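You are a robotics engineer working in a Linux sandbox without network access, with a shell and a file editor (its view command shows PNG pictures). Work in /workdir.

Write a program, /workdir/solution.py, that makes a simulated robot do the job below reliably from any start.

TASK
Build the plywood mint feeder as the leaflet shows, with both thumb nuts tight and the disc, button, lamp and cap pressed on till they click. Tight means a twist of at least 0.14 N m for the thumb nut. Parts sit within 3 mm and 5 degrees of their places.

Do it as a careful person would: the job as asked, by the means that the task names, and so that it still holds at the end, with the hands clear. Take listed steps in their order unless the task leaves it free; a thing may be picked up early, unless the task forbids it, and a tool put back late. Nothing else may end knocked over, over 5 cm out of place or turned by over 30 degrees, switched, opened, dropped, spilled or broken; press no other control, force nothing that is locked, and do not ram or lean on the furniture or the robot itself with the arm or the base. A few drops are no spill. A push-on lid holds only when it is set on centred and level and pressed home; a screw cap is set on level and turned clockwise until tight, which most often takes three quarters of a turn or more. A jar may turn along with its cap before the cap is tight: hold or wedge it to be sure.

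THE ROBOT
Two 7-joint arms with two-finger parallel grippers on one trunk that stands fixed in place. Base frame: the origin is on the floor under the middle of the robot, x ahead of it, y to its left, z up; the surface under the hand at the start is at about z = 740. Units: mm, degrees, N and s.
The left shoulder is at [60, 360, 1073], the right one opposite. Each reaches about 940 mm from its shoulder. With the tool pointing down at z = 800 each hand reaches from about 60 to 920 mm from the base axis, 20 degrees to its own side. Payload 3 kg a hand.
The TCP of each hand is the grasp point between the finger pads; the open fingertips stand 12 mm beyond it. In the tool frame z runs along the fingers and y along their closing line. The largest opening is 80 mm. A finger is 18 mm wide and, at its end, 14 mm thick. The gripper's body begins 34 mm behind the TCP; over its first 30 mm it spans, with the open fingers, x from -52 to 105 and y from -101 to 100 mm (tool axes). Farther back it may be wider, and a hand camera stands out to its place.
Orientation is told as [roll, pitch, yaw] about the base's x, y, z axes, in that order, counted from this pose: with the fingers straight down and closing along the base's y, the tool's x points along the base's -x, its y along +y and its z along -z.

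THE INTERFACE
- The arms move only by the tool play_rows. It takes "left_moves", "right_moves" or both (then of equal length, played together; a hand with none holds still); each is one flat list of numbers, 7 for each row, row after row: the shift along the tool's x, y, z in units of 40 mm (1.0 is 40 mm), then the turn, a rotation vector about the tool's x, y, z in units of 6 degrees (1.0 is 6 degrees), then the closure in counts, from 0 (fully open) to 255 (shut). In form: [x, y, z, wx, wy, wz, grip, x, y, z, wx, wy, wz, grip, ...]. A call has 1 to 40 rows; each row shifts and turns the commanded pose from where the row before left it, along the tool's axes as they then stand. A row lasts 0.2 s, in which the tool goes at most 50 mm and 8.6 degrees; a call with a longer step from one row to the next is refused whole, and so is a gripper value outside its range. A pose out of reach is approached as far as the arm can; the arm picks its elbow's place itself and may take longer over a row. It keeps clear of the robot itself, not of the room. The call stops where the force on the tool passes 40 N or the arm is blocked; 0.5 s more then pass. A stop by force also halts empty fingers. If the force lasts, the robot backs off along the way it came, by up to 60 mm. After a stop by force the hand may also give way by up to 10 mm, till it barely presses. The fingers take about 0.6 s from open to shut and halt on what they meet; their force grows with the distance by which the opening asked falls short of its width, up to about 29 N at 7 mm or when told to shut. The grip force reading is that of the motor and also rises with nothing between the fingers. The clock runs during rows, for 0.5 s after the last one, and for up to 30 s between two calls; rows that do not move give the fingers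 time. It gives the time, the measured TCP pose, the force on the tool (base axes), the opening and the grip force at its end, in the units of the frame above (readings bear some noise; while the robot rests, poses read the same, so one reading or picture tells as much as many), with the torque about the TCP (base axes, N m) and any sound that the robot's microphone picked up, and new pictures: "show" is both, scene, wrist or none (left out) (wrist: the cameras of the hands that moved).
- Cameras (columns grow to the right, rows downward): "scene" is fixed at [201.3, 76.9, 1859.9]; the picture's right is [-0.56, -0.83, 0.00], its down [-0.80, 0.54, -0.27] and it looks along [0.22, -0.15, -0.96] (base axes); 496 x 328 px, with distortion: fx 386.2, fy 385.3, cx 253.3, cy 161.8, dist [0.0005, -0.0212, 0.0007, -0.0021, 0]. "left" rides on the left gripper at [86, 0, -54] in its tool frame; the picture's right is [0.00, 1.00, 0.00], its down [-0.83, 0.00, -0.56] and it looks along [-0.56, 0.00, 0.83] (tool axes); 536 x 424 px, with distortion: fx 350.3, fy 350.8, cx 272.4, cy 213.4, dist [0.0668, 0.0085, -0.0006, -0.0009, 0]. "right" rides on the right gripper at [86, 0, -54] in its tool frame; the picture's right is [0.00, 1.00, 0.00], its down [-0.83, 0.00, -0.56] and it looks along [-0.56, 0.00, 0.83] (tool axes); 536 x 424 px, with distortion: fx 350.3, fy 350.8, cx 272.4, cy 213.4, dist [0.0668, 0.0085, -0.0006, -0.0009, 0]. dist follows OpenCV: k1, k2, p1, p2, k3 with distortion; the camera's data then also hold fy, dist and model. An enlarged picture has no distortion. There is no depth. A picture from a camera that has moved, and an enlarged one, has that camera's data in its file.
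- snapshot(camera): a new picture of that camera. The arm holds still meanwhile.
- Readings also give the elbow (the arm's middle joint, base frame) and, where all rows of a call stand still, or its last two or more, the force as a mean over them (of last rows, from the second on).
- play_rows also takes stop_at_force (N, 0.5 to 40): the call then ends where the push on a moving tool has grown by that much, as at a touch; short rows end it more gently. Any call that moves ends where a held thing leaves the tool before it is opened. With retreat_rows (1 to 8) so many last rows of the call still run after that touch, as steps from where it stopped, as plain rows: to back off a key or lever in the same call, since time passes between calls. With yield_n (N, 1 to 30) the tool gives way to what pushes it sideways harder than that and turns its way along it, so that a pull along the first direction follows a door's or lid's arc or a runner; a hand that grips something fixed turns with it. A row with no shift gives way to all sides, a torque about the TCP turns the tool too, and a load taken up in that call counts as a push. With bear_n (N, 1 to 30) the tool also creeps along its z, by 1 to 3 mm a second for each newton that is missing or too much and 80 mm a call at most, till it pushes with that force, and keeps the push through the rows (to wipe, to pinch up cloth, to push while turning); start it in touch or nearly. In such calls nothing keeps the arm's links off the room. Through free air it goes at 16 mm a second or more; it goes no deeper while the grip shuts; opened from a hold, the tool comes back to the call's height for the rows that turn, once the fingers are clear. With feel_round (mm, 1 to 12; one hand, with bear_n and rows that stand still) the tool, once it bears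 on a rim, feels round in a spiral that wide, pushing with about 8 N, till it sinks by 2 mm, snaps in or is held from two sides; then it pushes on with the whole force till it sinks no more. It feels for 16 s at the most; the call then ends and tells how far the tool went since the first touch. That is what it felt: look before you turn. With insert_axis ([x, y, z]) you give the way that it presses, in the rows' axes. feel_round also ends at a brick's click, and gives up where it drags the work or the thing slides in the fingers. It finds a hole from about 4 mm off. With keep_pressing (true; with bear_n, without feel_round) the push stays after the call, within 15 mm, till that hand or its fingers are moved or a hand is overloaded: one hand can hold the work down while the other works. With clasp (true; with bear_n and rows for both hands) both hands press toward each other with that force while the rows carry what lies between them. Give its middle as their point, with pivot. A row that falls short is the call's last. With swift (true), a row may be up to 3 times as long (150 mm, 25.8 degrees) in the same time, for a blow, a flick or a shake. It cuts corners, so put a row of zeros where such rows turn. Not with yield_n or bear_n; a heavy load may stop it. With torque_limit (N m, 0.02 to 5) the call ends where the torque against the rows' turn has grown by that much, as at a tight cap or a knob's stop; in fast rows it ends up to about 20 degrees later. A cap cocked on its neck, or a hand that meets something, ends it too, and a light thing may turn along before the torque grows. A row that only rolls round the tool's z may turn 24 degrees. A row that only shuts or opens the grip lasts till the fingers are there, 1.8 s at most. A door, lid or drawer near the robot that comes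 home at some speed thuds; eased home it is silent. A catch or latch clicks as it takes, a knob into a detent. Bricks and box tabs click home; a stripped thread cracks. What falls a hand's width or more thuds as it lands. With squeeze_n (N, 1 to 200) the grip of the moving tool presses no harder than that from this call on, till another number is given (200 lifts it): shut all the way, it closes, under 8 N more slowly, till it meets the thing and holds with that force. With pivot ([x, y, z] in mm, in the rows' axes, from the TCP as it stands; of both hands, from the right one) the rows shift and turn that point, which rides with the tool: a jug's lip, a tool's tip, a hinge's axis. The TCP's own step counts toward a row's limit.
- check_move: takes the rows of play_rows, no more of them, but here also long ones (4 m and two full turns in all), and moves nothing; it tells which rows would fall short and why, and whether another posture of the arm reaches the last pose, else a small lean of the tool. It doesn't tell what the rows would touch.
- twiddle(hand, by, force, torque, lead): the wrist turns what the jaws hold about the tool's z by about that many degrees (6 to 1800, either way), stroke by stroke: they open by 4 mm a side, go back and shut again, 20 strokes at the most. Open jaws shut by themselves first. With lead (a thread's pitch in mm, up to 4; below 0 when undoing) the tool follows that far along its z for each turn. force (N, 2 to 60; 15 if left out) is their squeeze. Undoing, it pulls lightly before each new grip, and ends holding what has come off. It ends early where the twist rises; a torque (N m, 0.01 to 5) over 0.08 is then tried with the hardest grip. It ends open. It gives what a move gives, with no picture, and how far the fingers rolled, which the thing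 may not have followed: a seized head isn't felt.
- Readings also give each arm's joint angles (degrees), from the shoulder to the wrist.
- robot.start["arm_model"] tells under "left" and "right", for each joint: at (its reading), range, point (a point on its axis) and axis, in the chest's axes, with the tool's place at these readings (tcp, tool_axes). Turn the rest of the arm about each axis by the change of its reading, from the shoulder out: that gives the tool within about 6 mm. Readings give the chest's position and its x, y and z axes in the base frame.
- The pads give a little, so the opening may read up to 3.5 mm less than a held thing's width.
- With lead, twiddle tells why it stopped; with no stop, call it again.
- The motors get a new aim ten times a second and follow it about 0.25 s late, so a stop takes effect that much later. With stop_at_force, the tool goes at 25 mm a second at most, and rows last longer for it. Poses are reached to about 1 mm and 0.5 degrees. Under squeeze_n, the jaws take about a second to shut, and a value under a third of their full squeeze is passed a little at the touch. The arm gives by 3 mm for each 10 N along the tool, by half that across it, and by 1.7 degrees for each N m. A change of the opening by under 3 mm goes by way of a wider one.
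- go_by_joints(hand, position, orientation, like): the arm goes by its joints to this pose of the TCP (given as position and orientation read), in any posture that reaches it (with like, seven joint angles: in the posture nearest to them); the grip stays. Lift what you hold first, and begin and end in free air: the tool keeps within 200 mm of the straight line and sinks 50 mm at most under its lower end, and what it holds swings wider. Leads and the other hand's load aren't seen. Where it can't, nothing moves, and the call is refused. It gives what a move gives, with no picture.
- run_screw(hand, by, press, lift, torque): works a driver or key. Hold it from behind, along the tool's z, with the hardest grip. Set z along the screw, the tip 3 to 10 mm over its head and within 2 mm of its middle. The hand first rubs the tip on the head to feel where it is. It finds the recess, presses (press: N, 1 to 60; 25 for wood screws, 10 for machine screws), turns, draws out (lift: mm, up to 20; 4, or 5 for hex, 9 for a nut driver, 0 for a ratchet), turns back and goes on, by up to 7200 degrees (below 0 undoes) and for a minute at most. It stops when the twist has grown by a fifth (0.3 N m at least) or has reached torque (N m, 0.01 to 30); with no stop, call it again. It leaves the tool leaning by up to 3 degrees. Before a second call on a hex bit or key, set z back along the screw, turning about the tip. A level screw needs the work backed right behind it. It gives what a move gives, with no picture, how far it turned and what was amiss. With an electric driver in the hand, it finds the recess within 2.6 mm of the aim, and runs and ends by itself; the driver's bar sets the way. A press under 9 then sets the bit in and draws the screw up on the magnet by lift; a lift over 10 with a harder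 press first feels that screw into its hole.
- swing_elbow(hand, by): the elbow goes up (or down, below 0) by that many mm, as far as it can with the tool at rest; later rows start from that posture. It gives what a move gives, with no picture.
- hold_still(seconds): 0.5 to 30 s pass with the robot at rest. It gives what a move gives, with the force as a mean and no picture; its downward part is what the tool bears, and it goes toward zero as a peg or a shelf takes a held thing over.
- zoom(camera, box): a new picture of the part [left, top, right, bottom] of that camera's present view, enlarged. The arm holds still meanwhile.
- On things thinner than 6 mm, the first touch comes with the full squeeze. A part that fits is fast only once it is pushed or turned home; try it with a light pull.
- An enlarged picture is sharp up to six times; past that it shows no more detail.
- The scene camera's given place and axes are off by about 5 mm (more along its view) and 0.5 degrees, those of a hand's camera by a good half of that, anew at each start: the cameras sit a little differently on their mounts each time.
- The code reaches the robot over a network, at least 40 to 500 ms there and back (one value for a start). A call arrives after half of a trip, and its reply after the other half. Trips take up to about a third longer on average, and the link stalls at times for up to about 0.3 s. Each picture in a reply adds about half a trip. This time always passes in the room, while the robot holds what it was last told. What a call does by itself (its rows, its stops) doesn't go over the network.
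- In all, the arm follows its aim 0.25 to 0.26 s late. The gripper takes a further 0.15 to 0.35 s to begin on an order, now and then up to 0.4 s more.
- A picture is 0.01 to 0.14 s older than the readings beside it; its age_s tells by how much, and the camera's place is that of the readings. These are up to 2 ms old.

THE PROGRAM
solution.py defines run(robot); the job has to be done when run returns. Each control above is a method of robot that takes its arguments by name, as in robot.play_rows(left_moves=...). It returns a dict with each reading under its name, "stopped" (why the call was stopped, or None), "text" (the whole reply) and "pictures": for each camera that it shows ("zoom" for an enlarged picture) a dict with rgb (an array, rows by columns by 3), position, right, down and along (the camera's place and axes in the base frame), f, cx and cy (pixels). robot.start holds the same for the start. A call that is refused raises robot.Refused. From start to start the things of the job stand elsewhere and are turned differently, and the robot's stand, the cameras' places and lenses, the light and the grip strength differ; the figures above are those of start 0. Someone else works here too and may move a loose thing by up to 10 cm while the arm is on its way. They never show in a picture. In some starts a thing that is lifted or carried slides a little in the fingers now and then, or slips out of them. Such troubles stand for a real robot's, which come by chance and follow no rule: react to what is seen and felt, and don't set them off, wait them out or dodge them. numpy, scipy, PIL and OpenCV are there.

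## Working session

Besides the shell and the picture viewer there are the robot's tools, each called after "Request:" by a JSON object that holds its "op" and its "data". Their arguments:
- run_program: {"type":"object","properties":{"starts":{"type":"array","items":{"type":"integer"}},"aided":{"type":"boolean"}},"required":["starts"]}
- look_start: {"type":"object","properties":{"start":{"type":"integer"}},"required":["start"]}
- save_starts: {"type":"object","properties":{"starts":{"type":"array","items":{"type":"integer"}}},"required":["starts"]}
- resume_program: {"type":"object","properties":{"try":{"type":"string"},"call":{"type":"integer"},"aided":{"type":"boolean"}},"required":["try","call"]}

Start 0 reads:
clock: 0.0
left_position: [633.1, 171.4, 1049.6]
left_orientation: [0.0, 0.0, 0.0]
left_contact_force: [-1.1, 0.5, -1.2]
left_moment: [0.0, 0.03, 0.01]
left_width: 79.9
left_gripper_force: 0.0
left_joint angles: [13.8, 10.6, 4.7, 108.1, -1.0, 61.3, 18.9]
left_elbow: [193.8, 322.1, 1368.5]
right_position: [507.8, -301.5, 1026.8]
right_orientation: [0.0, 0.0, 0.0]
right_contact_force: [-0.1, -0.6, 0.2]
right_moment: [0.01, -0.02, -0.02]
right_width: 79.6
right_gripper_force: 0.0
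right_joint angles: [3.1, -13.4, 4.2, 140.4, 1.2, 52.9, 6.5]
right_elbow: [64.1, -352.2, 1397.3]
chest position: [0.1, 0.2, 1073.1]
chest axes: [[1.0, 0.0004, 0.0], [-0.0004, 1.0, 0.0], [0.0, 0.0, 1.0]]
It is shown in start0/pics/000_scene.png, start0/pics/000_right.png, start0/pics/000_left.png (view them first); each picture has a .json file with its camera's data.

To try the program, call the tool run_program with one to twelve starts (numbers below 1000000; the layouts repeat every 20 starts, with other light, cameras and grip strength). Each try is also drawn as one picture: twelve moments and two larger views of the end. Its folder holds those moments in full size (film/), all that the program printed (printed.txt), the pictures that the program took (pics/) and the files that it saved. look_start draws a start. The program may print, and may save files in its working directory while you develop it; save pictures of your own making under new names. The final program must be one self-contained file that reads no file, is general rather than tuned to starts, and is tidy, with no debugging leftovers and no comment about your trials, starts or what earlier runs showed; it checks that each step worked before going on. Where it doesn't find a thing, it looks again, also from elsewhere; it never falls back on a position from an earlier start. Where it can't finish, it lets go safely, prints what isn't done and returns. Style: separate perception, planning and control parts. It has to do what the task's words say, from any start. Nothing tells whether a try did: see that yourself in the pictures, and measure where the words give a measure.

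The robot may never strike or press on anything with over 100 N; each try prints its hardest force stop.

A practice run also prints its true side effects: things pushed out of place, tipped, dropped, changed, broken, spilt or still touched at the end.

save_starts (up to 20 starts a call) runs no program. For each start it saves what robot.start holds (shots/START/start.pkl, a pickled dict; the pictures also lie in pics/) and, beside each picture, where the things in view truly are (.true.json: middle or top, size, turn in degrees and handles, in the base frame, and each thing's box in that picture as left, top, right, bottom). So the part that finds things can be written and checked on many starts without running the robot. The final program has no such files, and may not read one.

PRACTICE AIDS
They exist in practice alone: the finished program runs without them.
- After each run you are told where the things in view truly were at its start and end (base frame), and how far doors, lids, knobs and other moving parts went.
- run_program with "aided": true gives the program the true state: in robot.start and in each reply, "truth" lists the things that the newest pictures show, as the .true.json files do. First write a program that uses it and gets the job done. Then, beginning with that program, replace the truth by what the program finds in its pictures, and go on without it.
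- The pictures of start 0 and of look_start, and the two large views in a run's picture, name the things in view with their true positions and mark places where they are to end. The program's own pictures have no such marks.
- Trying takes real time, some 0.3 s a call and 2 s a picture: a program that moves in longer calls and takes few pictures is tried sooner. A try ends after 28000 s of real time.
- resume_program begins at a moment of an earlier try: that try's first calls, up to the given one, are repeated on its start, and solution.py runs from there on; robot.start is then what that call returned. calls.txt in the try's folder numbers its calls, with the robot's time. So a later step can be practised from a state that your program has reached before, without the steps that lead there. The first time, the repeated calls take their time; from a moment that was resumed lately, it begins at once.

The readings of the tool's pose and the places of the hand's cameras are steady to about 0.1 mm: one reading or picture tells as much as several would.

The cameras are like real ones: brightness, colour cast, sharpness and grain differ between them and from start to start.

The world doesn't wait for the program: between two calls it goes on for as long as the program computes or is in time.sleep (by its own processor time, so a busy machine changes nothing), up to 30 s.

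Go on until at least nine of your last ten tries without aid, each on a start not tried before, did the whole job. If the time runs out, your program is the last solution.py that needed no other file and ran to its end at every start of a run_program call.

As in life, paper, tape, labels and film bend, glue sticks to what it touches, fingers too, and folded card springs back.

```bash
cd /workdir; ls -laR . | head -60; nproc; free -g; python3 -V; pip list 2>/dev/null
```

```text
.:
total 16
drwxr-xr-x  4 agent agent 4096 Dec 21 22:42 .
drwxr-xr-x 22 root  root  4096 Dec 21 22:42 ..
drwxr-xr-x  2 agent agent 4096 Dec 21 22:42 pics
drwxr-xr-x  3 agent agent 4096 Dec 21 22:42 start0

./pics:
total 8
drwxr-xr-x 2 agent agent 4096 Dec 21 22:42 .
drwxr-xr-x 4 agent agent 4096 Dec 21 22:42 ..

./start0:
total 12
drwxr-xr-x 3 agent agent 4096 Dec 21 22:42 .
drwxr-xr-x 4 agent agent 4096 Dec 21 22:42 ..
drwxr-xr-x 2 agent agent 4096 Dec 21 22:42 pics

./start0/pics:
total 776
drwxr-xr-x 2 agent agent   4096 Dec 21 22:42 .
drwxr-xr-x 3 agent agent   4096 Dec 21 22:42 ..
-rw-r--r-- 1 agent agent    273 Jan  1  1970 000_left.json
-rw-r--r-- 1 agent agent 239610 Jan  1  1970 000_left.png
-rw-r--r-- 1 agent agent    273 Jan  1  1970 000_right.json
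-rw-r--r-- 1 agent agent 279880 Jan  1  1970 000_right.png
-rw-r--r-- 1 agent agent    275 Jan  1  1970 000_scene.json
-rw-r--r-- 1 agent agent 245819 Jan  1  1970 000_scene.png
2
               total        used        free      shared  buff/cache   available
Mem:               3           0           3           0           0           3
Swap:              0           0           0
Python 3.13.15
```

View /workdir/start0/pics/000_scene.png

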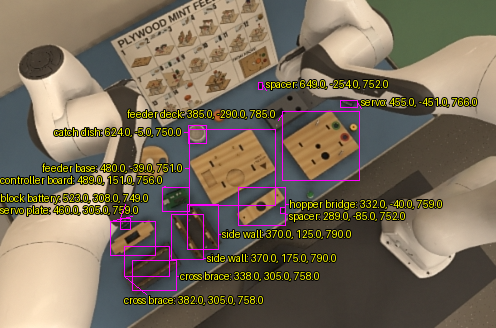

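View /workdir/start0/pics/000_right.png

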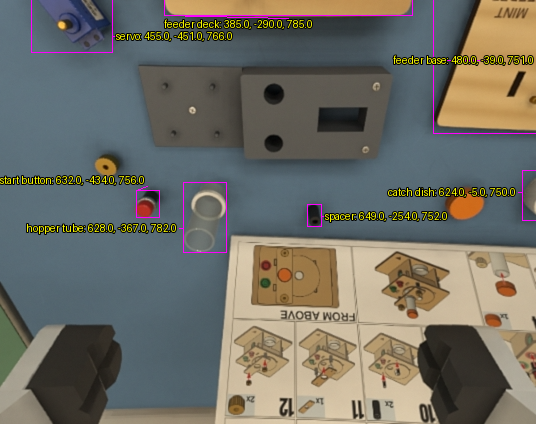

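View /workdir/start0/pics/000_left.png

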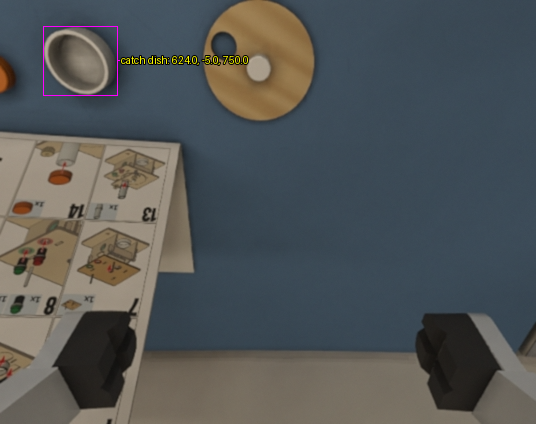

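Request:
{"op": "save_starts", "data": {"starts": [0,1,2,3,4,5,6,7,8,9,10,11,12,13,14,15,16,17,18,19]}}

```text
shots/0: start.pkl, pics/000_scene.true.json, pics/000_right.true.json, pics/000_left.true.json
shots/1: start.pkl, pics/000_scene.true.json, pics/000_right.true.json, pics/000_left.true.json
shots/2: start.pkl, pics/000_scene.true.json, pics/000_right.true.json, pics/000_left.true.json
shots/3: start.pkl, pics/000_scene.true.json, pics/000_right.true.json, pics/000_left.true.json
shots/4: start.pkl, pics/000_scene.true.json, pics/000_right.true.json, pics/000_left.true.json
shots/5: start.pkl, pics/000_scene.true.json, pics/000_right.true.json, pics/000_left.true.json
shots/6: start.pkl, pics/000_scene.true.json, pics/000_right.true.json, pics/000_left.true.json
shots/7: start.pkl, pics/000_scene.true.json, pics/000_right.true.json, pics/000_left.true.json
shots/8: start.pkl, pics/000_scene.true.json, pics/000_right.true.json, pics/000_left.true.json
shots/9: start.pkl, pics/000_scene.true.json, pics/000_right.true.json, pics/000_left.true.json
shots/10: start.pkl, pics/000_scene.true.json, pics/000_right.true.json, pics/000_left.true.json
shots/11: start.pkl, pics/000_scene.true.json, pics/000_right.true.json, pics/000_left.true.json
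shots/12: start.pkl, pics/000_scene.true.json, pics/000_right.true.json, pics/000_left.true.json
shots/13: start.pkl, pics/000_scene.true.json, pics/000_right.true.json, pics/000_left.true.json
shots/14: start.pkl, pics/000_scene.true.json, pics/000_right.true.json, pics/000_left.true.json
shots/15: start.pkl, pics/000_scene.true.json, pics/000_right.true.json, pics/000_left.true.json
shots/16: start.pkl, pics/000_scene.true.json, pics/000_right.true.json, pics/000_left.true.json
shots/17: start.pkl, pics/000_scene.true.json, pics/000_right.true.json, pics/000_left.true.json
shots/18: start.pkl, pics/000_scene.true.json, pics/000_right.true.json, pics/000_left.true.json
shots/19: start.pkl, pics/000_scene.true.json, pics/000_right.true.json, pics/000_left.true.json
```

```bash
cd /workdir; cat start0/pics/*.json; python3 -c "
import numpy, scipy, cv2, PIL; print(numpy.__version__, scipy.__version__, cv2.__version__, PIL.__version__)
import pkgutil; print([m.name for m in pkgutil.iter_modules() if not m.name.startswith('_')][:400])"; which gcc g++ cc
```

```text
{"position": [547.0, 171.6, 1104.1], "right": [-0.0011, 1.0, -0.0007], "down": [0.8268, 0.0013, 0.5625], "along": [0.5625, 0.0001, -0.8268], "f": 350.3, "cx": 272.4, "cy": 213.4, "fy": 350.8, "dist": [0.0668, 0.0085, -0.0006, -0.0009, 0], "model": "radial", "age_s": 0.035}{"position": [422.6, -301.8, 1080.4], "right": [-0.001, 1.0, -0.0005], "down": [0.8266, 0.0011, 0.5629], "along": [0.5629, 0.0001, -0.8266], "f": 350.3, "cx": 272.4, "cy": 213.4, "fy": 350.8, "dist": [0.0668, 0.0085, -0.0006, -0.0009, 0], "model": "radial", "age_s": 0.028}{"position": [201.3, 76.9, 1859.9], "right": [-0.5619, -0.8272, 0.0], "down": [-0.7971, 0.5415, -0.2674], "along": [0.2212, -0.1502, -0.9636], "f": 386.2, "cx": 253.3, "cy": 161.8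, "fy": 385.3, "dist": [0.0005, -0.0212, 0.0007, -0.0021, 0], "model": "radial", "age_s": 0.036}2.3.5 1.16.1 4.12.0 12.3.0
['cv2', 'robot_link', 'abc', 'antigravity', 'argparse', 'ast', 'asyncio', 'base64', 'bdb', 'bisect', 'bz2', 'cProfile', 'calendar', 'cmd', 'code', 'codecs', 'codeop', 'collections', 'colorsys', 'compileall', 'concurrent', 'configparser', 'contextlib', 'contextvars', 'copy', 'copyreg', 'csv', 'ctypes', 'curses', 'dataclasses', 'datetime', 'dbm', 'decimal', 'difflib', 'dis', 'doctest', 'email', 'encodings', 'ensurepip', 'enum', 'filecmp', 'fileinput', 'fnmatch', 'fractions', 'ftplib', 'functools', 'genericpath', 'getopt', 'getpass', 'gettext', 'glob', 'graphlib', 'gzip', 'hashlib', 'heapq', 'hmac', 'html', 'http', 'idlelib', 'imaplib', 'importlib', 'inspect', 'io', 'ipaddress', 'json', 'keyword', 'linecache', 'locale', 'logging', 'lzma', 'mailbox', 'mimetypes', 'modulefinder', 'multiprocessing', 'netrc', 'ntpath', 'nturl2path', 'numbers', 'opcode', 'operator', 'optparse', 'os', 'pathlib', 'pdb', 'pickle', 'pickletools', 'pkgutil', 'platform', 'plistlib', 'poplib', 'posixpath', 'pprint', 'profile', 'pstats', 'pty', 'py_compile', 'pyclbr', 'pydoc', 'pydoc_data', 'queue', 'quopri', 'random', 're', 'reprlib', 'rlcompleter', 'runpy', 'sched', 'secrets', 'selectors', 'shelve', 'shlex', 'shutil', 'signal', 'site', 'smtplib', 'socket', 'socketserver', 'sqlite3', 'sre_compile', 'sre_constants', 'sre_parse', 'ssl', 'stat', 'statistics', 'string', 'stringprep', 'struct', 'subprocess', 'symtable', 'sysconfig', 'tabnanny', 'tarfile', 'tempfile', 'test', 'textwrap', 'this', 'threading', 'timeit', 'tkinter', 'token', 'tokenize', 'tomllib', 'trace', 'traceback', 'tracemalloc', 'tty', 'turtle', 'turtledemo', 'types', 'typing', 'unittest', 'urllib', 'uuid', 'venv', 'warnings',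 'wave', 'weakref', 'webbrowser', 'wsgiref', 'xml', 'xmlrpc', 'zipapp', 'zipfile', 'zipimport', 'zoneinfo', 'array', 'binascii', 'cmath', 'fcntl', 'grp', 'math', 'mmap', 'pyexpat', 'readline', 'resource', 'select', 'syslog', 'termios', 'unicodedata', 'xxlimited', 'xxlimited_35', 'xxsubtype', 'zlib', 'OpenGL', 'PIL', 'absl', 'etils', 'fsspec', 'glfw', 'importlib_resources', 'mujoco', 'numpy', 'scipy', 'typing_extensions', 'zipp']which: no gcc in (/usr/local/sbin:/usr/local/bin:/usr/sbin:/usr/bin:/sbin:/bin)
which: no g++ in (/usr/local/sbin:/usr/local/bin:/usr/sbin:/usr/bin:/sbin:/bin)
which: no cc in (/usr/local/sbin:/usr/local/bin:/usr/sbin:/usr/bin:/sbin:/bin)
```

```bash
cd /workdir; ls -R shots/0; cat shots/0/pics/000_scene.true.json; echo; cat shots/0/pics/000_right.true.json; echo; cat shots/0/pics/000_left.true.json; python3 -c "
import pickle
s=pickle.load(open('shots/0/start.pkl','rb'))
for k,v in s.items():
    if k=='pictures':
        for c,p in v.items(): print(c,{a:(b if a!='rgb' else b.shape) for a,b in p.items()})
    else: print(k,':',v)
"
```

```text
shots/0:
pics
start.pkl

shots/0/pics:
000_left.json
000_left.png
000_left.true.json
000_right.json
000_right.png
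000_right.true.json
000_scene.json
000_scene.png
000_scene.true.json
{"time_s": 0.0, "things": [{"name": "feeder base", "centre": [480.0, -39.0, 751.0], "size": [210.0, 150.0, 22.0], "yaw": -94.0, "tilt": 0, "foot_top_z": [740.0, 762.0], "box": [189, 129, 275, 205]}, {"name": "side wall", "centre": [370.0, 175.0, 790.0], "size": [6.0, 134.0, 94.0], "yaw": -90.0, "tilt": 0, "foot_top_z": [743.0, 837.0], "box": [171, 214, 203, 259]}, {"name": "cross brace", "centre": [338.0, 305.0, 758.0], "size": [130.0, 6.0, 30.0], "yaw": -90.0, "tilt": 0, "foot_top_z": [743.0, 773.0], "box": [132, 260, 176, 290]}, {"name": "side wall", "centre": [370.0, 125.0, 790.0], "size": [6.0, 134.0, 94.0], "yaw": -90.0, "tilt": 0, "foot_top_z": [743.0, 837.0], "box": [187, 204, 218, 249]}, {"name": "cross brace", "centre": [382.0, 305.0, 758.0], "size": [130.0, 6.0, 30.0], "yaw": -90.0, "tilt": 0, "foot_top_z": [743.0, 773.0], "box": [124, 246, 169, 276]}, {"name": "servo plate", "centre": [460.0, 305.0, 759.0], "size": [124.0, 42.0, 6.0], "yaw": -90.0, "tilt": 0, "foot_top_z": [756.0, 762.0], "box": [110, 221, 155, 255]}, {"name": "controller board", "centre": [489.0, 151.0, 756.0], "size": [70.0, 46.0, 12.0], "yaw": -101.0, "tilt": 0, "foot_top_z": [750.0, 762.0], "box": [162, 187, 189, 211]}, {"name": "block battery", "centre": [523.0, 308.0, 749.0], "size": [26.0, 48.0, 18.0], "yaw": 94.0, "tilt": 0, "foot_top_z": [740.0, 757.0], "box": [120, 218, 130, 229]}, {"name": "catch dish", "centre": [624.0, -5.0, 750.0], "size": [52.0, 52.0, 20.0], "yaw": -93.0, "tilt": 0, "foot_top_z": [740.0, 760.0], "box": [188, 125, 206, 143]}, {"name": "hopper bridge", "centre": [332.0, -40.0, 759.0], "size": [40.0, 138.0, 6.0], "yaw": 0.0, "tilt": 0, "foot_top_z": [756.0, 762.0], "box": [238, 187, 285, 225]}, {"name":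 "feeder deck", "centre": [385.0, -290.0, 785.0], "size": [180.0, 144.0, 46.0], "yaw": -90.0, "tilt": 0, "foot_top_z": [762.0, 808.0], "box": [282, 111, 359, 180]}, {"name": "servo", "centre": [455.0, -451.0, 766.0], "size": [54.0, 20.0, 53.0], "yaw": -151.0, "tilt": 0, "foot_top_z": [740.0, 793.0], "box": [340, 100, 357, 107]}, {"name": "spacer", "centre": [649.0, -254.0, 752.0], "size": [13.0, 13.0, 25.0], "yaw": 100.0, "tilt": 0, "foot_top_z": [740.0, 765.0], "box": [258, 82, 262, 89]}, {"name": "spacer", "centre": [289.0, -85.0, 752.0], "size": [13.0, 13.0, 25.0], "yaw": 11.0, "tilt": 0, "foot_top_z": [740.0, 765.0], "box": [280, 207, 285, 213]}, {"name": "hopper tube", "centre": [628.0, -367.0, 782.0], "size": [35.0, 35.0, 85.0], "yaw": 48.0, "tilt": 0, "foot_top_z": [740.0, 825.0]}, {"name": "start button", "centre": [632.0, -434.0, 756.0], "size": [20.0, 20.0, 32.0], "yaw": -32.0, "tilt": 0, "foot_top_z": [740.0, 772.0]}]}
{"time_s": 0.0, "things": [{"name": "feeder base", "centre": [480.0, -39.0, 751.0], "size": [210.0, 150.0, 22.0], "yaw": -94.0, "tilt": 0, "foot_top_z": [740.0, 762.0], "box": [433, -10, 556, 133]}, {"name": "side wall", "centre": [370.0, 175.0, 790.0], "size": [6.0, 134.0, 94.0], "yaw": -90.0, "tilt": 0, "foot_top_z": [743.0, 837.0]}, {"name": "cross brace", "centre": [338.0, 305.0, 758.0], "size": [130.0, 6.0, 30.0], "yaw": -90.0, "tilt": 0, "foot_top_z": [743.0, 773.0]}, {"name": "side wall", "centre": [370.0, 125.0, 790.0], "size": [6.0, 134.0, 94.0], "yaw": -90.0, "tilt": 0, "foot_top_z": [743.0, 837.0]}, {"name": "cross brace", "centre": [382.0, 305.0, 758.0], "size": [130.0, 6.0, 30.0], "yaw": -90.0, "tilt": 0, "foot_top_z": [743.0, 773.0]}, {"name": "servo plate", "centre": [460.0, 305.0, 759.0], "size": [124.0, 42.0, 6.0], "yaw": -90.0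, "tilt": 0, "foot_top_z": [756.0, 762.0]}, {"name": "controller board", "centre": [489.0, 151.0, 756.0], "size": [70.0, 46.0, 12.0], "yaw": -101.0, "tilt": 0, "foot_top_z": [750.0, 762.0]}, {"name": "block battery", "centre": [523.0, 308.0, 749.0], "size": [26.0, 48.0, 18.0], "yaw": 94.0, "tilt": 0, "foot_top_z": [740.0, 757.0]}, {"name": "catch dish", "centre": [624.0, -5.0, 750.0], "size": [52.0, 52.0, 20.0], "yaw": -93.0, "tilt": 0, "foot_top_z": [740.0, 760.0], "box": [522, 170, 549, 220]}, {"name": "hopper bridge", "centre": [332.0, -40.0, 759.0], "size": [40.0, 138.0, 6.0], "yaw": 0.0, "tilt": 0, "foot_top_z": [756.0, 762.0]}, {"name": "feeder deck", "centre": [385.0, -290.0, 785.0], "size": [180.0, 144.0, 46.0], "yaw": -90.0, "tilt": 0, "foot_top_z": [762.0, 808.0], "box": [164, -3, 412, 15]}, {"name": "servo", "centre": [455.0, -451.0, 766.0], "size": [54.0, 20.0, 53.0], "yaw": -151.0, "tilt": 0, "foot_top_z": [740.0, 793.0], "box": [31, -8, 112, 52]}, {"name": "spacer", "centre": [649.0, -254.0, 752.0], "size": [13.0, 13.0, 25.0], "yaw": 100.0, "tilt": 0, "foot_top_z": [740.0, 765.0], "box": [307, 204, 321, 226]}, {"name": "spacer", "centre": [289.0, -85.0, 752.0], "size": [13.0, 13.0, 25.0], "yaw": 11.0, "tilt": 0, "foot_top_z": [740.0, 765.0]}, {"name": "hopper tube", "centre": [628.0, -367.0, 782.0], "size": [35.0, 35.0, 85.0], "yaw": 48.0, "tilt": 0, "foot_top_z": [740.0, 825.0], "box": [183, 182, 226, 252]}, {"name": "start button", "centre": [632.0, -434.0, 756.0], "size": [20.0, 20.0, 32.0], "yaw": -32.0, "tilt": 0, "foot_top_z": [740.0, 772.0], "box": [136, 190, 159, 217]}]}
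{"time_s": 0.0, "things": [{"name": "feeder base", "centre": [480.0, -39.0, 751.0], "size": [210.0, 150.0, 22.0], "yaw": -94.0, "tilt": 0, "foot_top_z": [740.0, 762.0]}, {"name": "side wall", "centre": [370.0, 175.0, 790.0], "size": [6.0, 134.0, 94.0], "yaw": -90.0, "tilt": 0, "foot_top_z": [743.0, 837.0]}, {"name": "cross brace", "centre": [338.0, 305.0, 758.0], "size": [130.0, 6.0, 30.0], "yaw": -90.0, "tilt": 0, "foot_top_z": [743.0, 773.0]}, {"name": "side wall", "centre": [370.0, 125.0, 790.0], "size": [6.0, 134.0, 94.0], "yaw": -90.0, "tilt": 0, "foot_top_z": [743.0, 837.0]}, {"name": "cross brace", "centre": [382.0, 305.0, 758.0], "size": [130.0, 6.0, 30.0], "yaw": -90.0, "tilt": 0, "foot_top_z": [743.0, 773.0]}, {"name": "servo plate", "centre": [460.0, 305.0, 759.0], "size": [124.0, 42.0, 6.0], "yaw": -90.0, "tilt": 0, "foot_top_z": [756.0, 762.0]}, {"name": "controller board", "centre": [489.0, 151.0, 756.0], "size": [70.0, 46.0, 12.0], "yaw": -101.0, "tilt": 0, "foot_top_z": [750.0, 762.0]}, {"name": "block battery", "centre": [523.0, 308.0, 749.0], "size": [26.0, 48.0, 18.0], "yaw": 94.0, "tilt": 0, "foot_top_z": [740.0, 757.0]}, {"name": "catch dish", "centre": [624.0, -5.0, 750.0], "size": [52.0, 52.0, 20.0], "yaw": -93.0, "tilt": 0, "foot_top_z": [740.0, 760.0], "box": [43, 26, 117, 95]}, {"name": "hopper bridge", "centre": [332.0, -40.0, 759.0], "size": [40.0, 138.0, 6.0], "yaw": 0.0, "tilt": 0, "foot_top_z": [756.0, 762.0]}, {"name": "feeder deck", "centre": [385.0, -290.0, 785.0], "size": [180.0, 144.0, 46.0], "yaw": -90.0, "tilt": 0, "foot_top_z": [762.0, 808.0]}, {"name": "servo", "centre": [455.0, -451.0, 766.0], "size": [54.0, 20.0, 53.0], "yaw": -151.0, "tilt": 0, "foot_top_z": [740.0, 793.0]}, {"name": "spacer", "centre": [649.0, -254.0, 752.0], "size":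 [13.0, 13.0, 25.0], "yaw": 100.0, "tilt": 0, "foot_top_z": [740.0, 765.0]}, {"name": "spacer", "centre": [289.0, -85.0, 752.0], "size": [13.0, 13.0, 25.0], "yaw": 11.0, "tilt": 0, "foot_top_z": [740.0, 765.0]}, {"name": "hopper tube", "centre": [628.0, -367.0, 782.0], "size": [35.0, 35.0, 85.0], "yaw": 48.0, "tilt": 0, "foot_top_z": [740.0, 825.0]}, {"name": "start button", "centre": [632.0, -434.0, 756.0], "size": [20.0, 20.0, 32.0], "yaw": -32.0, "tilt": 0, "foot_top_z": [740.0, 772.0]}]}stopped : None
text : clock: 0.0
left_position: [633.1, 171.4, 1049.6]
left_orientation: [0.0, 0.0, 0.0]
left_contact_force: [-1.1, 0.5, -1.2]
left_moment: [0.0, 0.03, 0.01]
left_width: 79.9
left_gripper_force: 0.0
left_joint angles: [13.8, 10.6, 4.7, 108.1, -1.0, 61.3, 18.9]
left_elbow: [193.8, 322.1, 1368.5]
right_position: [507.8, -301.5, 1026.8]
right_orientation: [0.0, 0.0, 0.0]
right_contact_force: [-0.1, -0.6, 0.2]
right_moment: [0.01, -0.02, -0.02]
right_width: 79.6
right_gripper_force: 0.0
right_joint angles: [3.1, -13.4, 4.2, 140.4, 1.2, 52.9, 6.5]
right_elbow: [64.1, -352.2, 1397.3]
chest position: [0.1, 0.2, 1073.1]
chest axes: [[1.0, 0.0004, 0.0], [-0.0004, 1.0, 0.0], [0.0, 0.0, 1.0]]
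clock : 0.0
left_position : [633.1, 171.4, 1049.6]
left_orientation : [0.0, 0.0, 0.0]
left_contact_force : [-1.1, 0.5, -1.2]
left_moment : [0.0, 0.03, 0.01]
left_width : 79.9
left_gripper_force : 0.0
left_joint angles : [13.8, 10.6, 4.7, 108.1, -1.0, 61.3, 18.9]
left_elbow : [193.8, 322.1, 1368.5]
right_position : [507.8, -301.5, 1026.8]
right_orientation : [0.0, 0.0, 0.0]
right_contact_force : [-0.1, -0.6, 0.2]
right_moment : [0.01, -0.02, -0.02]
right_width : 79.6
right_gripper_force : 0.0
right_joint angles : [3.1, -13.4, 4.2, 140.4, 1.2, 52.9, 6.5]
right_elbow : [64.1, -352.2, 1397.3]
chest position : [0.1, 0.2, 1073.1]
chest axes : [[1.0, 0.0004, 0.0], [-0.0004, 1.0, 0.0], [0.0, 0.0, 1.0]]
scene {'position': array([ 201.3,   76.9, 1859.9]), 'right': array([-0.5619, -0.8272,  0.    ]), 'down': array([-0.7971,  0.5415, -0.2674]), 'along': array([ 0.2212, -0.1502, -0.9636]), 'f': 386.2, 'cx': 253.3, 'cy': 161.8, 'fy': 385.3, 'dist': array([ 0.0005, -0.0212,  0.0007, -0.0021,  0.    ]), 'model': 'radial', 'age_s': 0.036, 'rgb': (328, 496, 3)}
right {'position': array([ 422.6, -301.8, 1080.4]), 'right': array([-1.e-03,  1.e+00, -5.e-04]), 'down': array([0.8266, 0.0011, 0.5629]), 'along': array([ 5.629e-01,  1.000e-04, -8.266e-01]), 'f': 350.3, 'cx': 272.4, 'cy': 213.4, 'fy': 350.8, 'dist': array([ 0.0668,  0.0085, -0.0006, -0.0009,  0.    ]), 'model': 'radial', 'age_s': 0.028, 'rgb': (424, 536, 3)}
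left {'position': array([ 547. ,  171.6, 1104.1]), 'right': array([-1.1e-03,  1.0e+00, -7.0e-04]), 'down': array([0.8268, 0.0013, 0.5625]), 'along': array([ 5.625e-01,  1.000e-04, -8.268e-01]), 'f': 350.3, 'cx': 272.4, 'cy': 213.4, 'fy': 350.8, 'dist': array([ 0.0668,  0.0085, -0.0006, -0.0009,  0.    ]), 'model': 'radial', 'age_s': 0.035, 'rgb': (424, 536, 3)}
arm_model : {'left': {'at': [13.84, 10.61, 4.68, 108.09, -0.98, 61.33, 18.93], 'range': [[-164.0, 164.0], [-99.0, 99.0], [-164.0, 164.0], [6.0, 174.0], [-164.0, 164.0], [-33.0, 179.0], [-209.0, 119.0]], 'point': [[60.0, 360.0, 0.0], [60.0, 360.0, 0.0], [116.5, 346.1, 310.6], [193.4, 320.2, 295.4], [550.0, 199.5, 183.6], [550.0, 199.5, 183.6], [633.3, 171.0, 76.6]], 'axis': [[0.0, 0.0, -1.0], [0.2392, 0.971, 0.0], [-0.1788, 0.044, -0.9829], [0.3162, 0.9486, -0.015], [-0.8301, 0.2843, 0.4798], [0.3241, 0.946, 0.0], [0.0, 0.0, 1.0]], 'slides': [False, False, False, False, False, False, False], 'tcp': [633.3, 171.0, -23.4], 'tool_axes': [[-1.0, -0.0004, 0.0], [-0.0004, 1.0, 0.0], [0.0, 0.0, -1.0]]}, 'right': {'at': [3.12, -13.38, 4.21, 140.42, 1.22, 52.93, 6.46], 'range': [[-164.0, 164.0], [-99.0, 99.0], [-164.0, 164.0], [6.0, 174.0], [-164.0, 164.0], [-33.0, 179.0], [-209.0, 119.0]], 'point': [[60.0, -360.0, 0.0], [60.0, -360.0, 0.0], [-13.0, -364.0, 307.4], [66.6, -353.6, 326.5], [420.2, -311.7, 160.8], [420.2, -311.7, 160.8], [507.7, -301.7, 53.8]], 'axis': [[0.0, 0.0, 1.0], [-0.0544, 0.9985, 0.0], [-0.2311, -0.0126, 0.9729], [-0.1255, 0.9919, -0.017], [0.7928, 0.09, -0.6027], [-0.1128, 0.9936, 0.0], [0.0001, 0.0, -1.0]], 'slides': [False, False, False, False, False, False, False], 'tcp': [507.7, -301.7, -46.2], 'tool_axes': [[-1.0, -0.0003, 0.0], [-0.0003, 1.0, 0.0], [0.0001, 0.0, -1.0]]}}
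```

Request:
{"op": "look_start", "data": {"start": 1}}

```text
clock: 0.0
left_position: [584.9, 324.0, 1045.9]
left_orientation: [0.0, 0.0, 0.0]
left_contact_force: [-0.7, 0.1, -0.9]
left_moment: [0.01, -0.03, -0.01]
left_width: 79.9
left_gripper_force: 0.0
left_joint angles: [2.4, -2.1, 1.5, 124.9, 0.1, 57.1, 3.9]
left_elbow: [131.8, 352.4, 1390.4]
right_position: [628.9, -194.1, 1050.5]
right_orientation: [0.0, 0.0, 0.0]
right_contact_force: [0.2, 0.6, 0.1]
right_moment: [-0.04, 0.03, 0.0]
right_width: 80.3
right_gripper_force: 0.1
right_joint angles: [11.4, 8.6, 5.1, 110.6, -0.9, 60.8, 16.8]
right_elbow: [186.1, -327.3, 1372.2]
chest position: [-0.0, 0.2, 1073.1]
chest axes: [[1.0, 0.0004, 0.0], [-0.0004, 1.0, 0.0], [0.0, 0.0, 1.0]]
pictures: runs/002_start1/pics/000_scene.png, runs/002_start1/pics/000_right.png, runs/002_start1/pics/000_left.png
```

```bash
cd /workdir; mkdir -p v; cat > mont.py <<'E'
import sys,cv2,numpy as np
def mont(files,out,cols=3,scale=1.0,label=True):
    ims=[cv2.imread(f) if isinstance(f,str) else f for f in files]
    ims=[cv2.resize(i,None,fx=scale,fy=scale,interpolation=cv2.INTER_CUBIC if scale>1 else cv2.INTER_AREA) for i in ims]
    h=max(i.shape[0] for i in ims);w=max(i.shape[1] for i in ims)
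    rows=(len(ims)+cols-1)//cols
    M=np.zeros((rows*h,cols*w,3),np.uint8)
    for k,i in enumerate(ims):
        r,c=divmod(k,cols);M[r*h:r*h+i.shape[0],c*w:c*w+i.shape[1]]=i
        if label:
            t=files[k].split('/')[-1][:-4] if isinstance(files[k],str) else str(k)
            cv2.putText(M,t,(c*w+3,r*h+14),cv2.FONT_HERSHEY_SIMPLEX,0.45,(0,255,255),1)
    cv2.imwrite(out,M)
if __name__=='__main__':
    mont(sys.argv[4:],sys.argv[1],int(sys.argv[2]),float(sys.argv[3]))
E
python3 mont.py v/a.png 3 1.2 shots/{0,1,2,3,4,5,6,7,8}/pics/000_scene.png
python3 - <<'E'
import json
for s in range(20):
    t=json.load(open(f'/workdir/shots/{s}/pics/000_scene.true.json'))['things']
    print(s,' | '.join(f"{x['name'].split()[-1][:6]} {x['centre'][0]:.0f},{x['centre'][1]:.0f},{x['yaw']:.0f}" for x in t))
E
```

```text
0 base 480,-39,-94 | wall 370,175,-90 | brace 338,305,-90 | wall 370,125,-90 | brace 382,305,-90 | plate 460,305,-90 | board 489,151,-101 | batter 523,308,94 | dish 624,-5,-93 | bridge 332,-40,0 | deck 385,-290,-90 | servo 455,-451,-151 | spacer 649,-254,100 | spacer 289,-85,11 | tube 628,-367,48 | button 632,-434,-32
1 base 520,10,-90 | wall 420,225,-90 | brace 388,355,-90 | wall 420,175,-90 | brace 432,355,-90 | plate 510,355,-90 | board 537,206,-92 | batter 641,352,-59 | dish 658,62,-171 | bridge 382,10,0 | deck 435,-240,-90 | servo 564,-413,28 | spacer 339,-210,51 | spacer 479,-398,164 | tube 677,-113,-51 | button 370,-111,-49
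2 base 631,-45,-91 | wall 520,175,-90 | brace 488,305,-90 | wall 520,125,-90 | brace 532,305,-90 | plate 610,305,-90 | board 818,275,-138 | batter 685,246,-64 | dish 774,-47,-115 | bridge 482,-40,0 | deck 535,-290,-90 | servo 653,-521,-5 | spacer 631,-462,94 | spacer 763,-474,122 | tube 841,-260,178 | button 801,-321,-179
3 base 511,-73,-92 | wall 420,125,-90 | brace 388,255,-90 | wall 420,75,-90 | brace 432,255,-90 | plate 510,255,-90 | board 556,119,89 | batter 600,333,80 | dish 678,222,107 | bridge 382,-90,0 | deck 435,-340,-90 | servo 731,-332,-139 | spacer 353,-480,124 | spacer 654,-213,-46 | tube 662,-69,-141 | button 540,-512,126
4 base 420,-40,-90 | wall 320,175,-90 | brace 288,305,-90 | wall 320,125,-90 | brace 332,305,-90 | plate 410,305,-90 | board 441,147,-93 | batter 562,33,-162 | dish 276,-159,4 | bridge 282,-40,0 | deck 335,-290,-90 | servo 358,-473,21 | spacer 476,-371,163 | spacer 436,-451,45 | tube 541,-33,158 | button 563,-259,97
5 base 463,76,-90 | wall 370,275,-90 | brace 338,405,-90 | wall 370,225,-90 | brace 382,405,-90 | plate 460,405,-90 | board 493,251,-90 | batter 567,389,-128 | dish 686,373,81 | bridge 332,60,0 | deck 385,-190,-90 | servo 720,-347,-133 | spacer 686,-210,-43 | spacer 583,-210,-120 | tube 593,71,-76 | button 402,-70,-77
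6 base 462,-38,-79 | wall 370,175,-90 | brace 338,305,-90 | wall 370,125,-90 | brace 382,305,-90 | plate 460,305,-90 | board 494,145,-82 | batter 659,314,-93 | dish 611,52,-167 | bridge 332,-40,0 | deck 385,-290,-90 | servo 712,-233,-130 | spacer 408,-444,-21 | spacer 650,-294,-144 | tube 535,277,170 | button 613,-168,171
7 base 431,-12,-88 | wall 320,225,-90 | brace 288,355,-90 | wall 320,175,-90 | brace 332,355,-90 | plate 410,355,-90 | board 532,316,-180 | batter 481,419,127 | dish 589,-10,-97 | bridge 282,10,0 | deck 335,-240,-90 | servo 231,-166,-112 | spacer 611,-170,73 | spacer 601,-300,-128 | tube 586,-102,-137 | button 549,-165,107
8 base 497,-112,108 | wall 370,125,-90 | brace 338,255,-90 | wall 370,75,-90 | brace 382,255,-90 | plate 460,255,-90 | board 310,24,-10 | batter 569,307,142 | dish 557,220,157 | bridge 332,-90,0 | deck 385,-340,-90 | servo 482,60,176 | spacer 684,-434,122 | spacer 288,-250,-63 | tube 634,-309,-90 | button 636,-434,-63
9 base 529,28,-94 | wall 420,225,-90 | brace 388,355,-90 | wall 420,175,-90 | brace 432,355,-90 | plate 510,355,-90 | board 536,196,-87 | batter 710,367,-75 | dish 673,78,-87 | bridge 382,10,0 | deck 435,-240,-90 | servo 553,-411,173 | spacer 538,-157,45 | spacer 425,-11,91 | tube 649,-87,15 | button 384,-100,31
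10 base 626,-28,-95 | wall 520,175,-90 | brace 488,305,-90 | wall 520,125,-90 | brace 532,305,-90 | plate 610,305,-90 | board 645,158,-97 | batter 763,316,-120 | dish 765,50,-18 | bridge 482,-40,0 | deck 535,-290,-90 | servo 775,-387,-68 | spacer 635,-204,-11 | spacer 744,-441,28 | tube 769,-175,104 | button 702,-454,62
11 base 428,-91,-96 | wall 320,125,-90 | brace 288,255,-90 | wall 320,75,-90 | brace 332,255,-90 | plate 410,255,-90 | board 440,101,-90 | batter 562,256,44 | dish 565,-10,166 | bridge 282,-90,0 | deck 335,-340,-90 | servo 258,-207,-176 | spacer 220,-247,-74 | spacer 690,-416,-79 | tube 558,-145,22 | button 563,-524,-98
12 base 418,-30,-89 | wall 320,175,-90 | brace 288,305,-90 | wall 320,125,-90 | brace 332,305,-90 | plate 410,305,-90 | board 435,152,-90 | batter 365,423,-78 | dish 578,-26,-21 | bridge 282,-40,0 | deck 335,-290,-90 | servo 485,-240,-90 | spacer 450,-433,-102 | spacer 460,-517,9 | tube 580,-269,-70 | button 552,-205,-27
13 base 529,-88,-89 | wall 420,125,-90 | brace 388,255,-90 | wall 420,75,-90 | brace 432,255,-90 | plate 510,255,-90 | board 535,109,-94 | batter 579,231,6 | dish 665,-40,-16 | bridge 382,-90,0 | deck 435,-340,-90 | servo 684,-323,173 | spacer 802,-405,137 | spacer 547,-520,103 | tube 357,25,36 | button 716,-386,69
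14 base 654,56,-148 | wall 520,275,-90 | brace 488,405,-90 | wall 520,225,-90 | brace 532,405,-90 | plate 610,405,-90 | board 640,251,-90 | batter 673,493,118 | dish 834,383,-143 | bridge 482,60,0 | deck 535,-190,-90 | servo 541,-332,-176 | spacer 498,-41,129 | spacer 590,-310,88 | tube 680,352,-176 | button 651,-390,-135
15 base 475,64,-91 | wall 370,275,-90 | brace 338,405,-90 | wall 370,225,-90 | brace 382,405,-90 | plate 460,405,-90 | board 490,251,-90 | batter 592,443,-120 | dish 564,363,-180 | bridge 332,60,0 | deck 385,-190,-90 | servo 624,-58,91 | spacer 291,-33,-160 | spacer 580,-37,102 | tube 349,-60,171 | button 533,-273,-80
16 base 506,-103,84 | wall 420,125,-90 | brace 388,255,-90 | wall 420,75,-90 | brace 432,255,-90 | plate 510,255,-90 | board 667,229,122 | batter 546,374,95 | dish 672,-37,66 | bridge 382,-90,0 | deck 435,-340,-90 | servo 380,-203,104 | spacer 679,-257,135 | spacer 656,-367,-91 | tube 665,-130,-132 | button 682,-219,55
17 base 558,123,-84 | wall 470,325,-90 | brace 438,455,-90 | wall 470,275,-90 | brace 482,455,-90 | plate 560,455,-90 | board 768,476,117 | batter 656,444,-92 | dish 725,181,-92 | bridge 432,110,0 | deck 485,-140,-90 | servo 635,-90,-90 | spacer 720,2,140 | spacer 747,-221,-54 | tube 679,93,-81 | button 686,43,81
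18 base 461,-53,-87 | wall 370,175,-90 | brace 338,305,-90 | wall 370,125,-90 | brace 382,305,-90 | plate 460,305,-90 | board 559,314,133 | batter 474,213,-82 | dish 622,-36,-107 | bridge 332,-40,0 | deck 385,-290,-90 | servo 629,-240,25 | spacer 599,-156,-2 | spacer 513,-301,136 | tube 497,103,-91 | button 614,-396,111
19 base 531,20,-94 | wall 420,225,-90 | brace 388,355,-90 | wall 420,175,-90 | brace 432,355,-90 | plate 510,355,-90 | board 540,201,-90 | batter 672,416,-125 | dish 667,107,-89 | bridge 382,10,0 | deck 435,-240,-90 | servo 733,-262,154 | spacer 663,-182,64 | spacer 490,-118,-173 | tube 597,-133,140 | button 675,-135,-94
```

View /workdir/v/a.png

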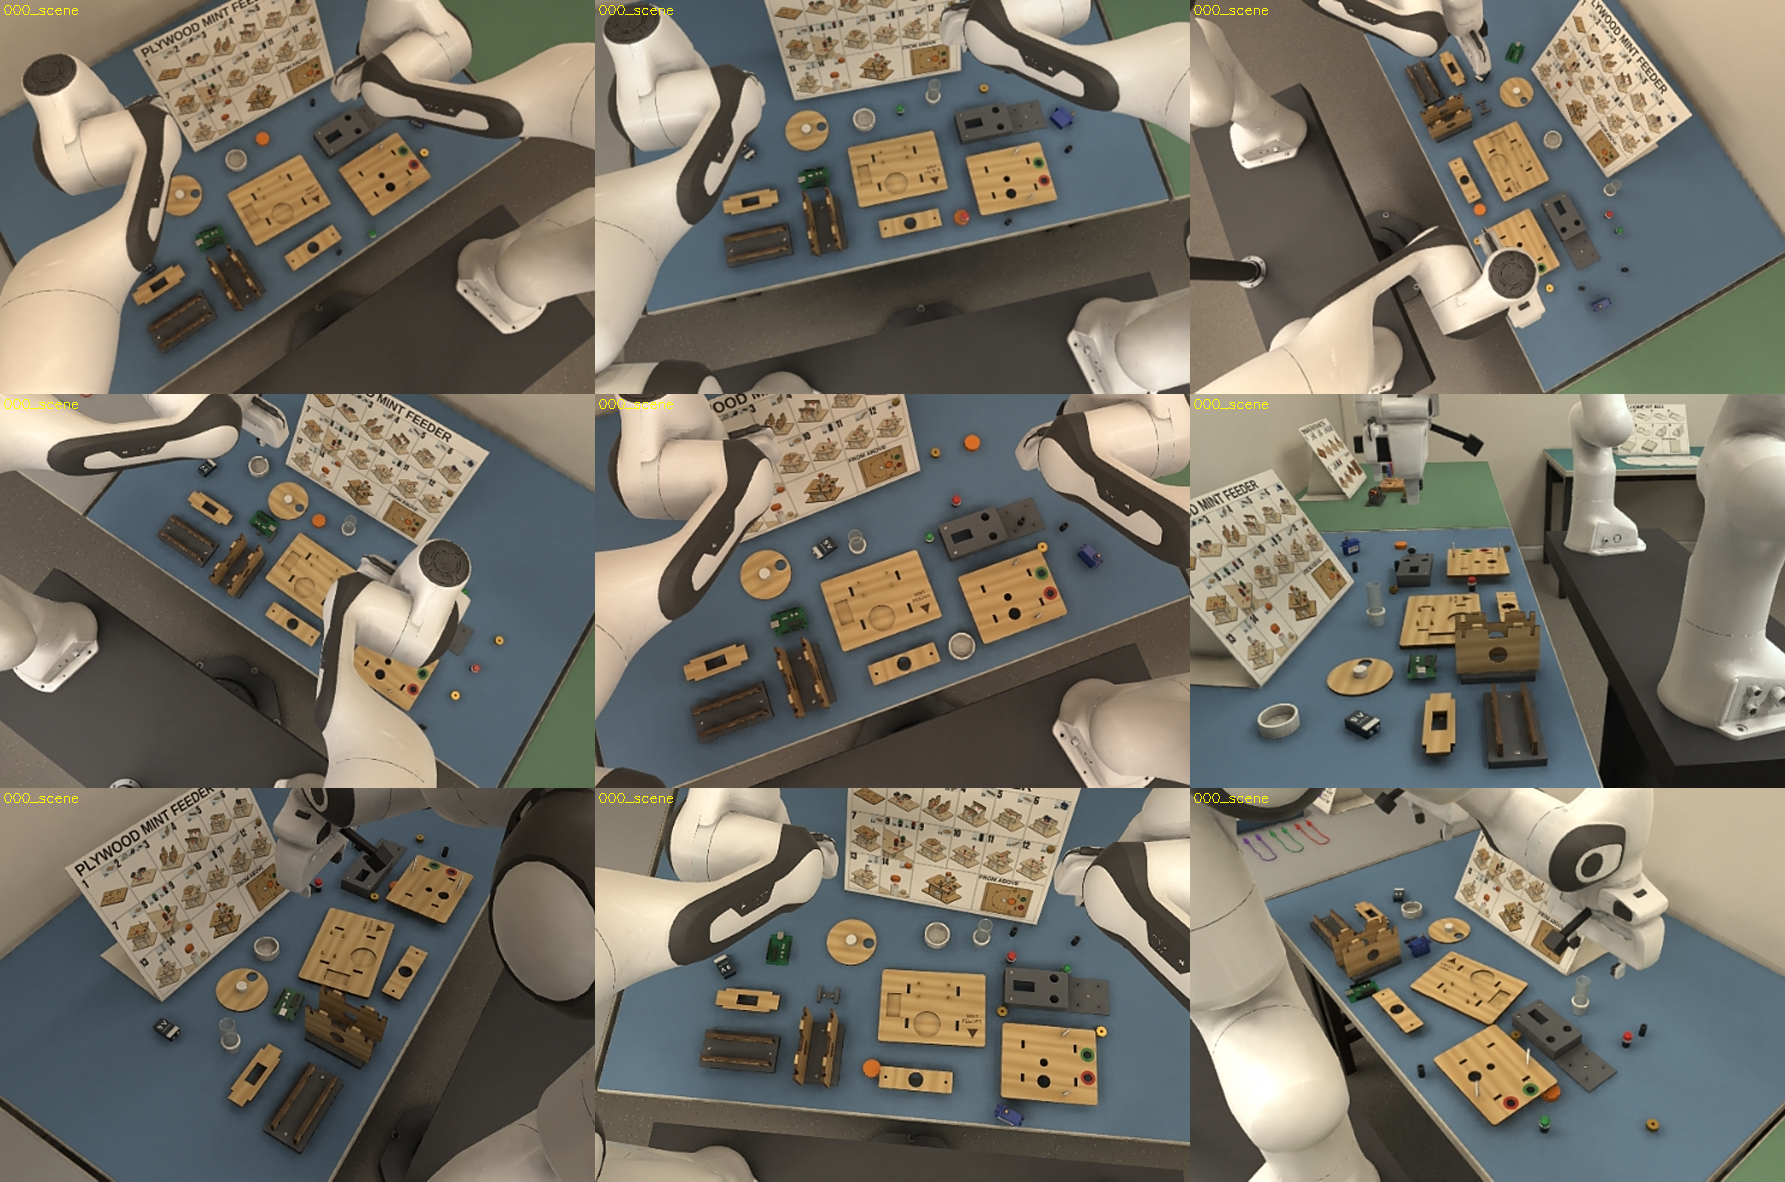

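```bash
cd /workdir; cat > lib0.py <<'E'
import numpy as np, cv2, pickle, time
from scipy.spatial.transform import Rotation as Rot
R0=np.diag([-1.,1,-1])
def rpy(r=0,p=0,y=0): return Rot.from_euler('xyz',[r,p,y],degrees=True).as_matrix()@R0
def torpy(R): return Rot.from_matrix(R@R0).as_euler('xyz',degrees=True)
class Arm:
    def __init__(s,robot,side,st):
        s.r=robot;s.side=side;s.st=st;s.grip=0
    @property
    def p(s): return np.array(s.st['r'][s.side+'_position'])
    @property
    def R(s): return rpy(*s.st['r'][s.side+'_orientation'])
    def rows(s,p,R,step=45,ang=8,grip=None):
        if grip is not None: s.grip=grip
        p0,Ra=s.p,s.R
        rv=Rot.from_matrix(Ra.T@R).as_rotvec()
        n=int(max(1,np.ceil(np.linalg.norm(p-p0)/step),np.ceil(np.degrees(np.linalg.norm(rv))/ang)))
        out=[];Rc=Ra
        for i in range(n):
            out.append(list(Rc.T@(p-p0)/n/40)+list(np.degrees(rv)/n/6)+[s.grip])
            Rc=Rc@Rot.from_rotvec(rv/n).as_matrix()
        return out
    def play(s,rows,**k):
        for i in range(0,len(rows),40):
            r=s.r.play_rows(**{s.side+'_moves':[float(x) for row in rows[i:i+40] for x in row]},**k)
            s.st['r']=r
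            if r['stopped']: break
        return r
    def go(s,p,R=None,step=45,ang=8,grip=None,**k):
        p=np.array(p,float);R=s.R if R is None else R
        r=s.play(s.rows(p,R,step,ang,grip),**k)
        print(s.side,'go',p.round(1),torpy(R).round(1),'->',s.p,r[s.side+'_orientation'],'F',r[s.side+'_contact_force'],'w',r[s.side+'_width'],r['stopped'],'t',r['clock'])
        return r
    def camgo(s,target,dist,R,**k):
        along=R@np.array([-.5625,0,.8268])
        return s.go(np.array(target)-along*dist-R@np.array([86,0,-54.]),R,**k)
E
cat > solution.py <<'E'
import sys,os; sys.path.insert(0,'/workdir')
from lib0 import *
def run(robot):
    print(os.getcwd(), [a for a in dir(robot) if not a.startswith('_')])
    print([ (t['name'],t) for t in robot.start.get('truth',[])] if isinstance(robot.start.get('truth'),list) else robot.start.get('truth'))
    st={'r':robot.start}
    L=Arm(robot,'left',st);Rr=Arm(robot,'right',st)
    L.go([450,450,1100],rpy())
    r=Rr.go([480,-130,1080],rpy(0,-20,0),show='both')
    print(r['text'])
    r=robot.zoom(camera='right',box=[0,0,536,424]); print(r['text']); print(r.keys()); print({k:(v if k!='rgb' else v.shape) for k,v in r['pictures']['zoom'].items()})
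    for i in range(3):
        for j in range(3):
            robot.zoom(camera='right',box=[i*170,j*130,i*170+196,j*130+155])
E
```

```text
(no output)
```

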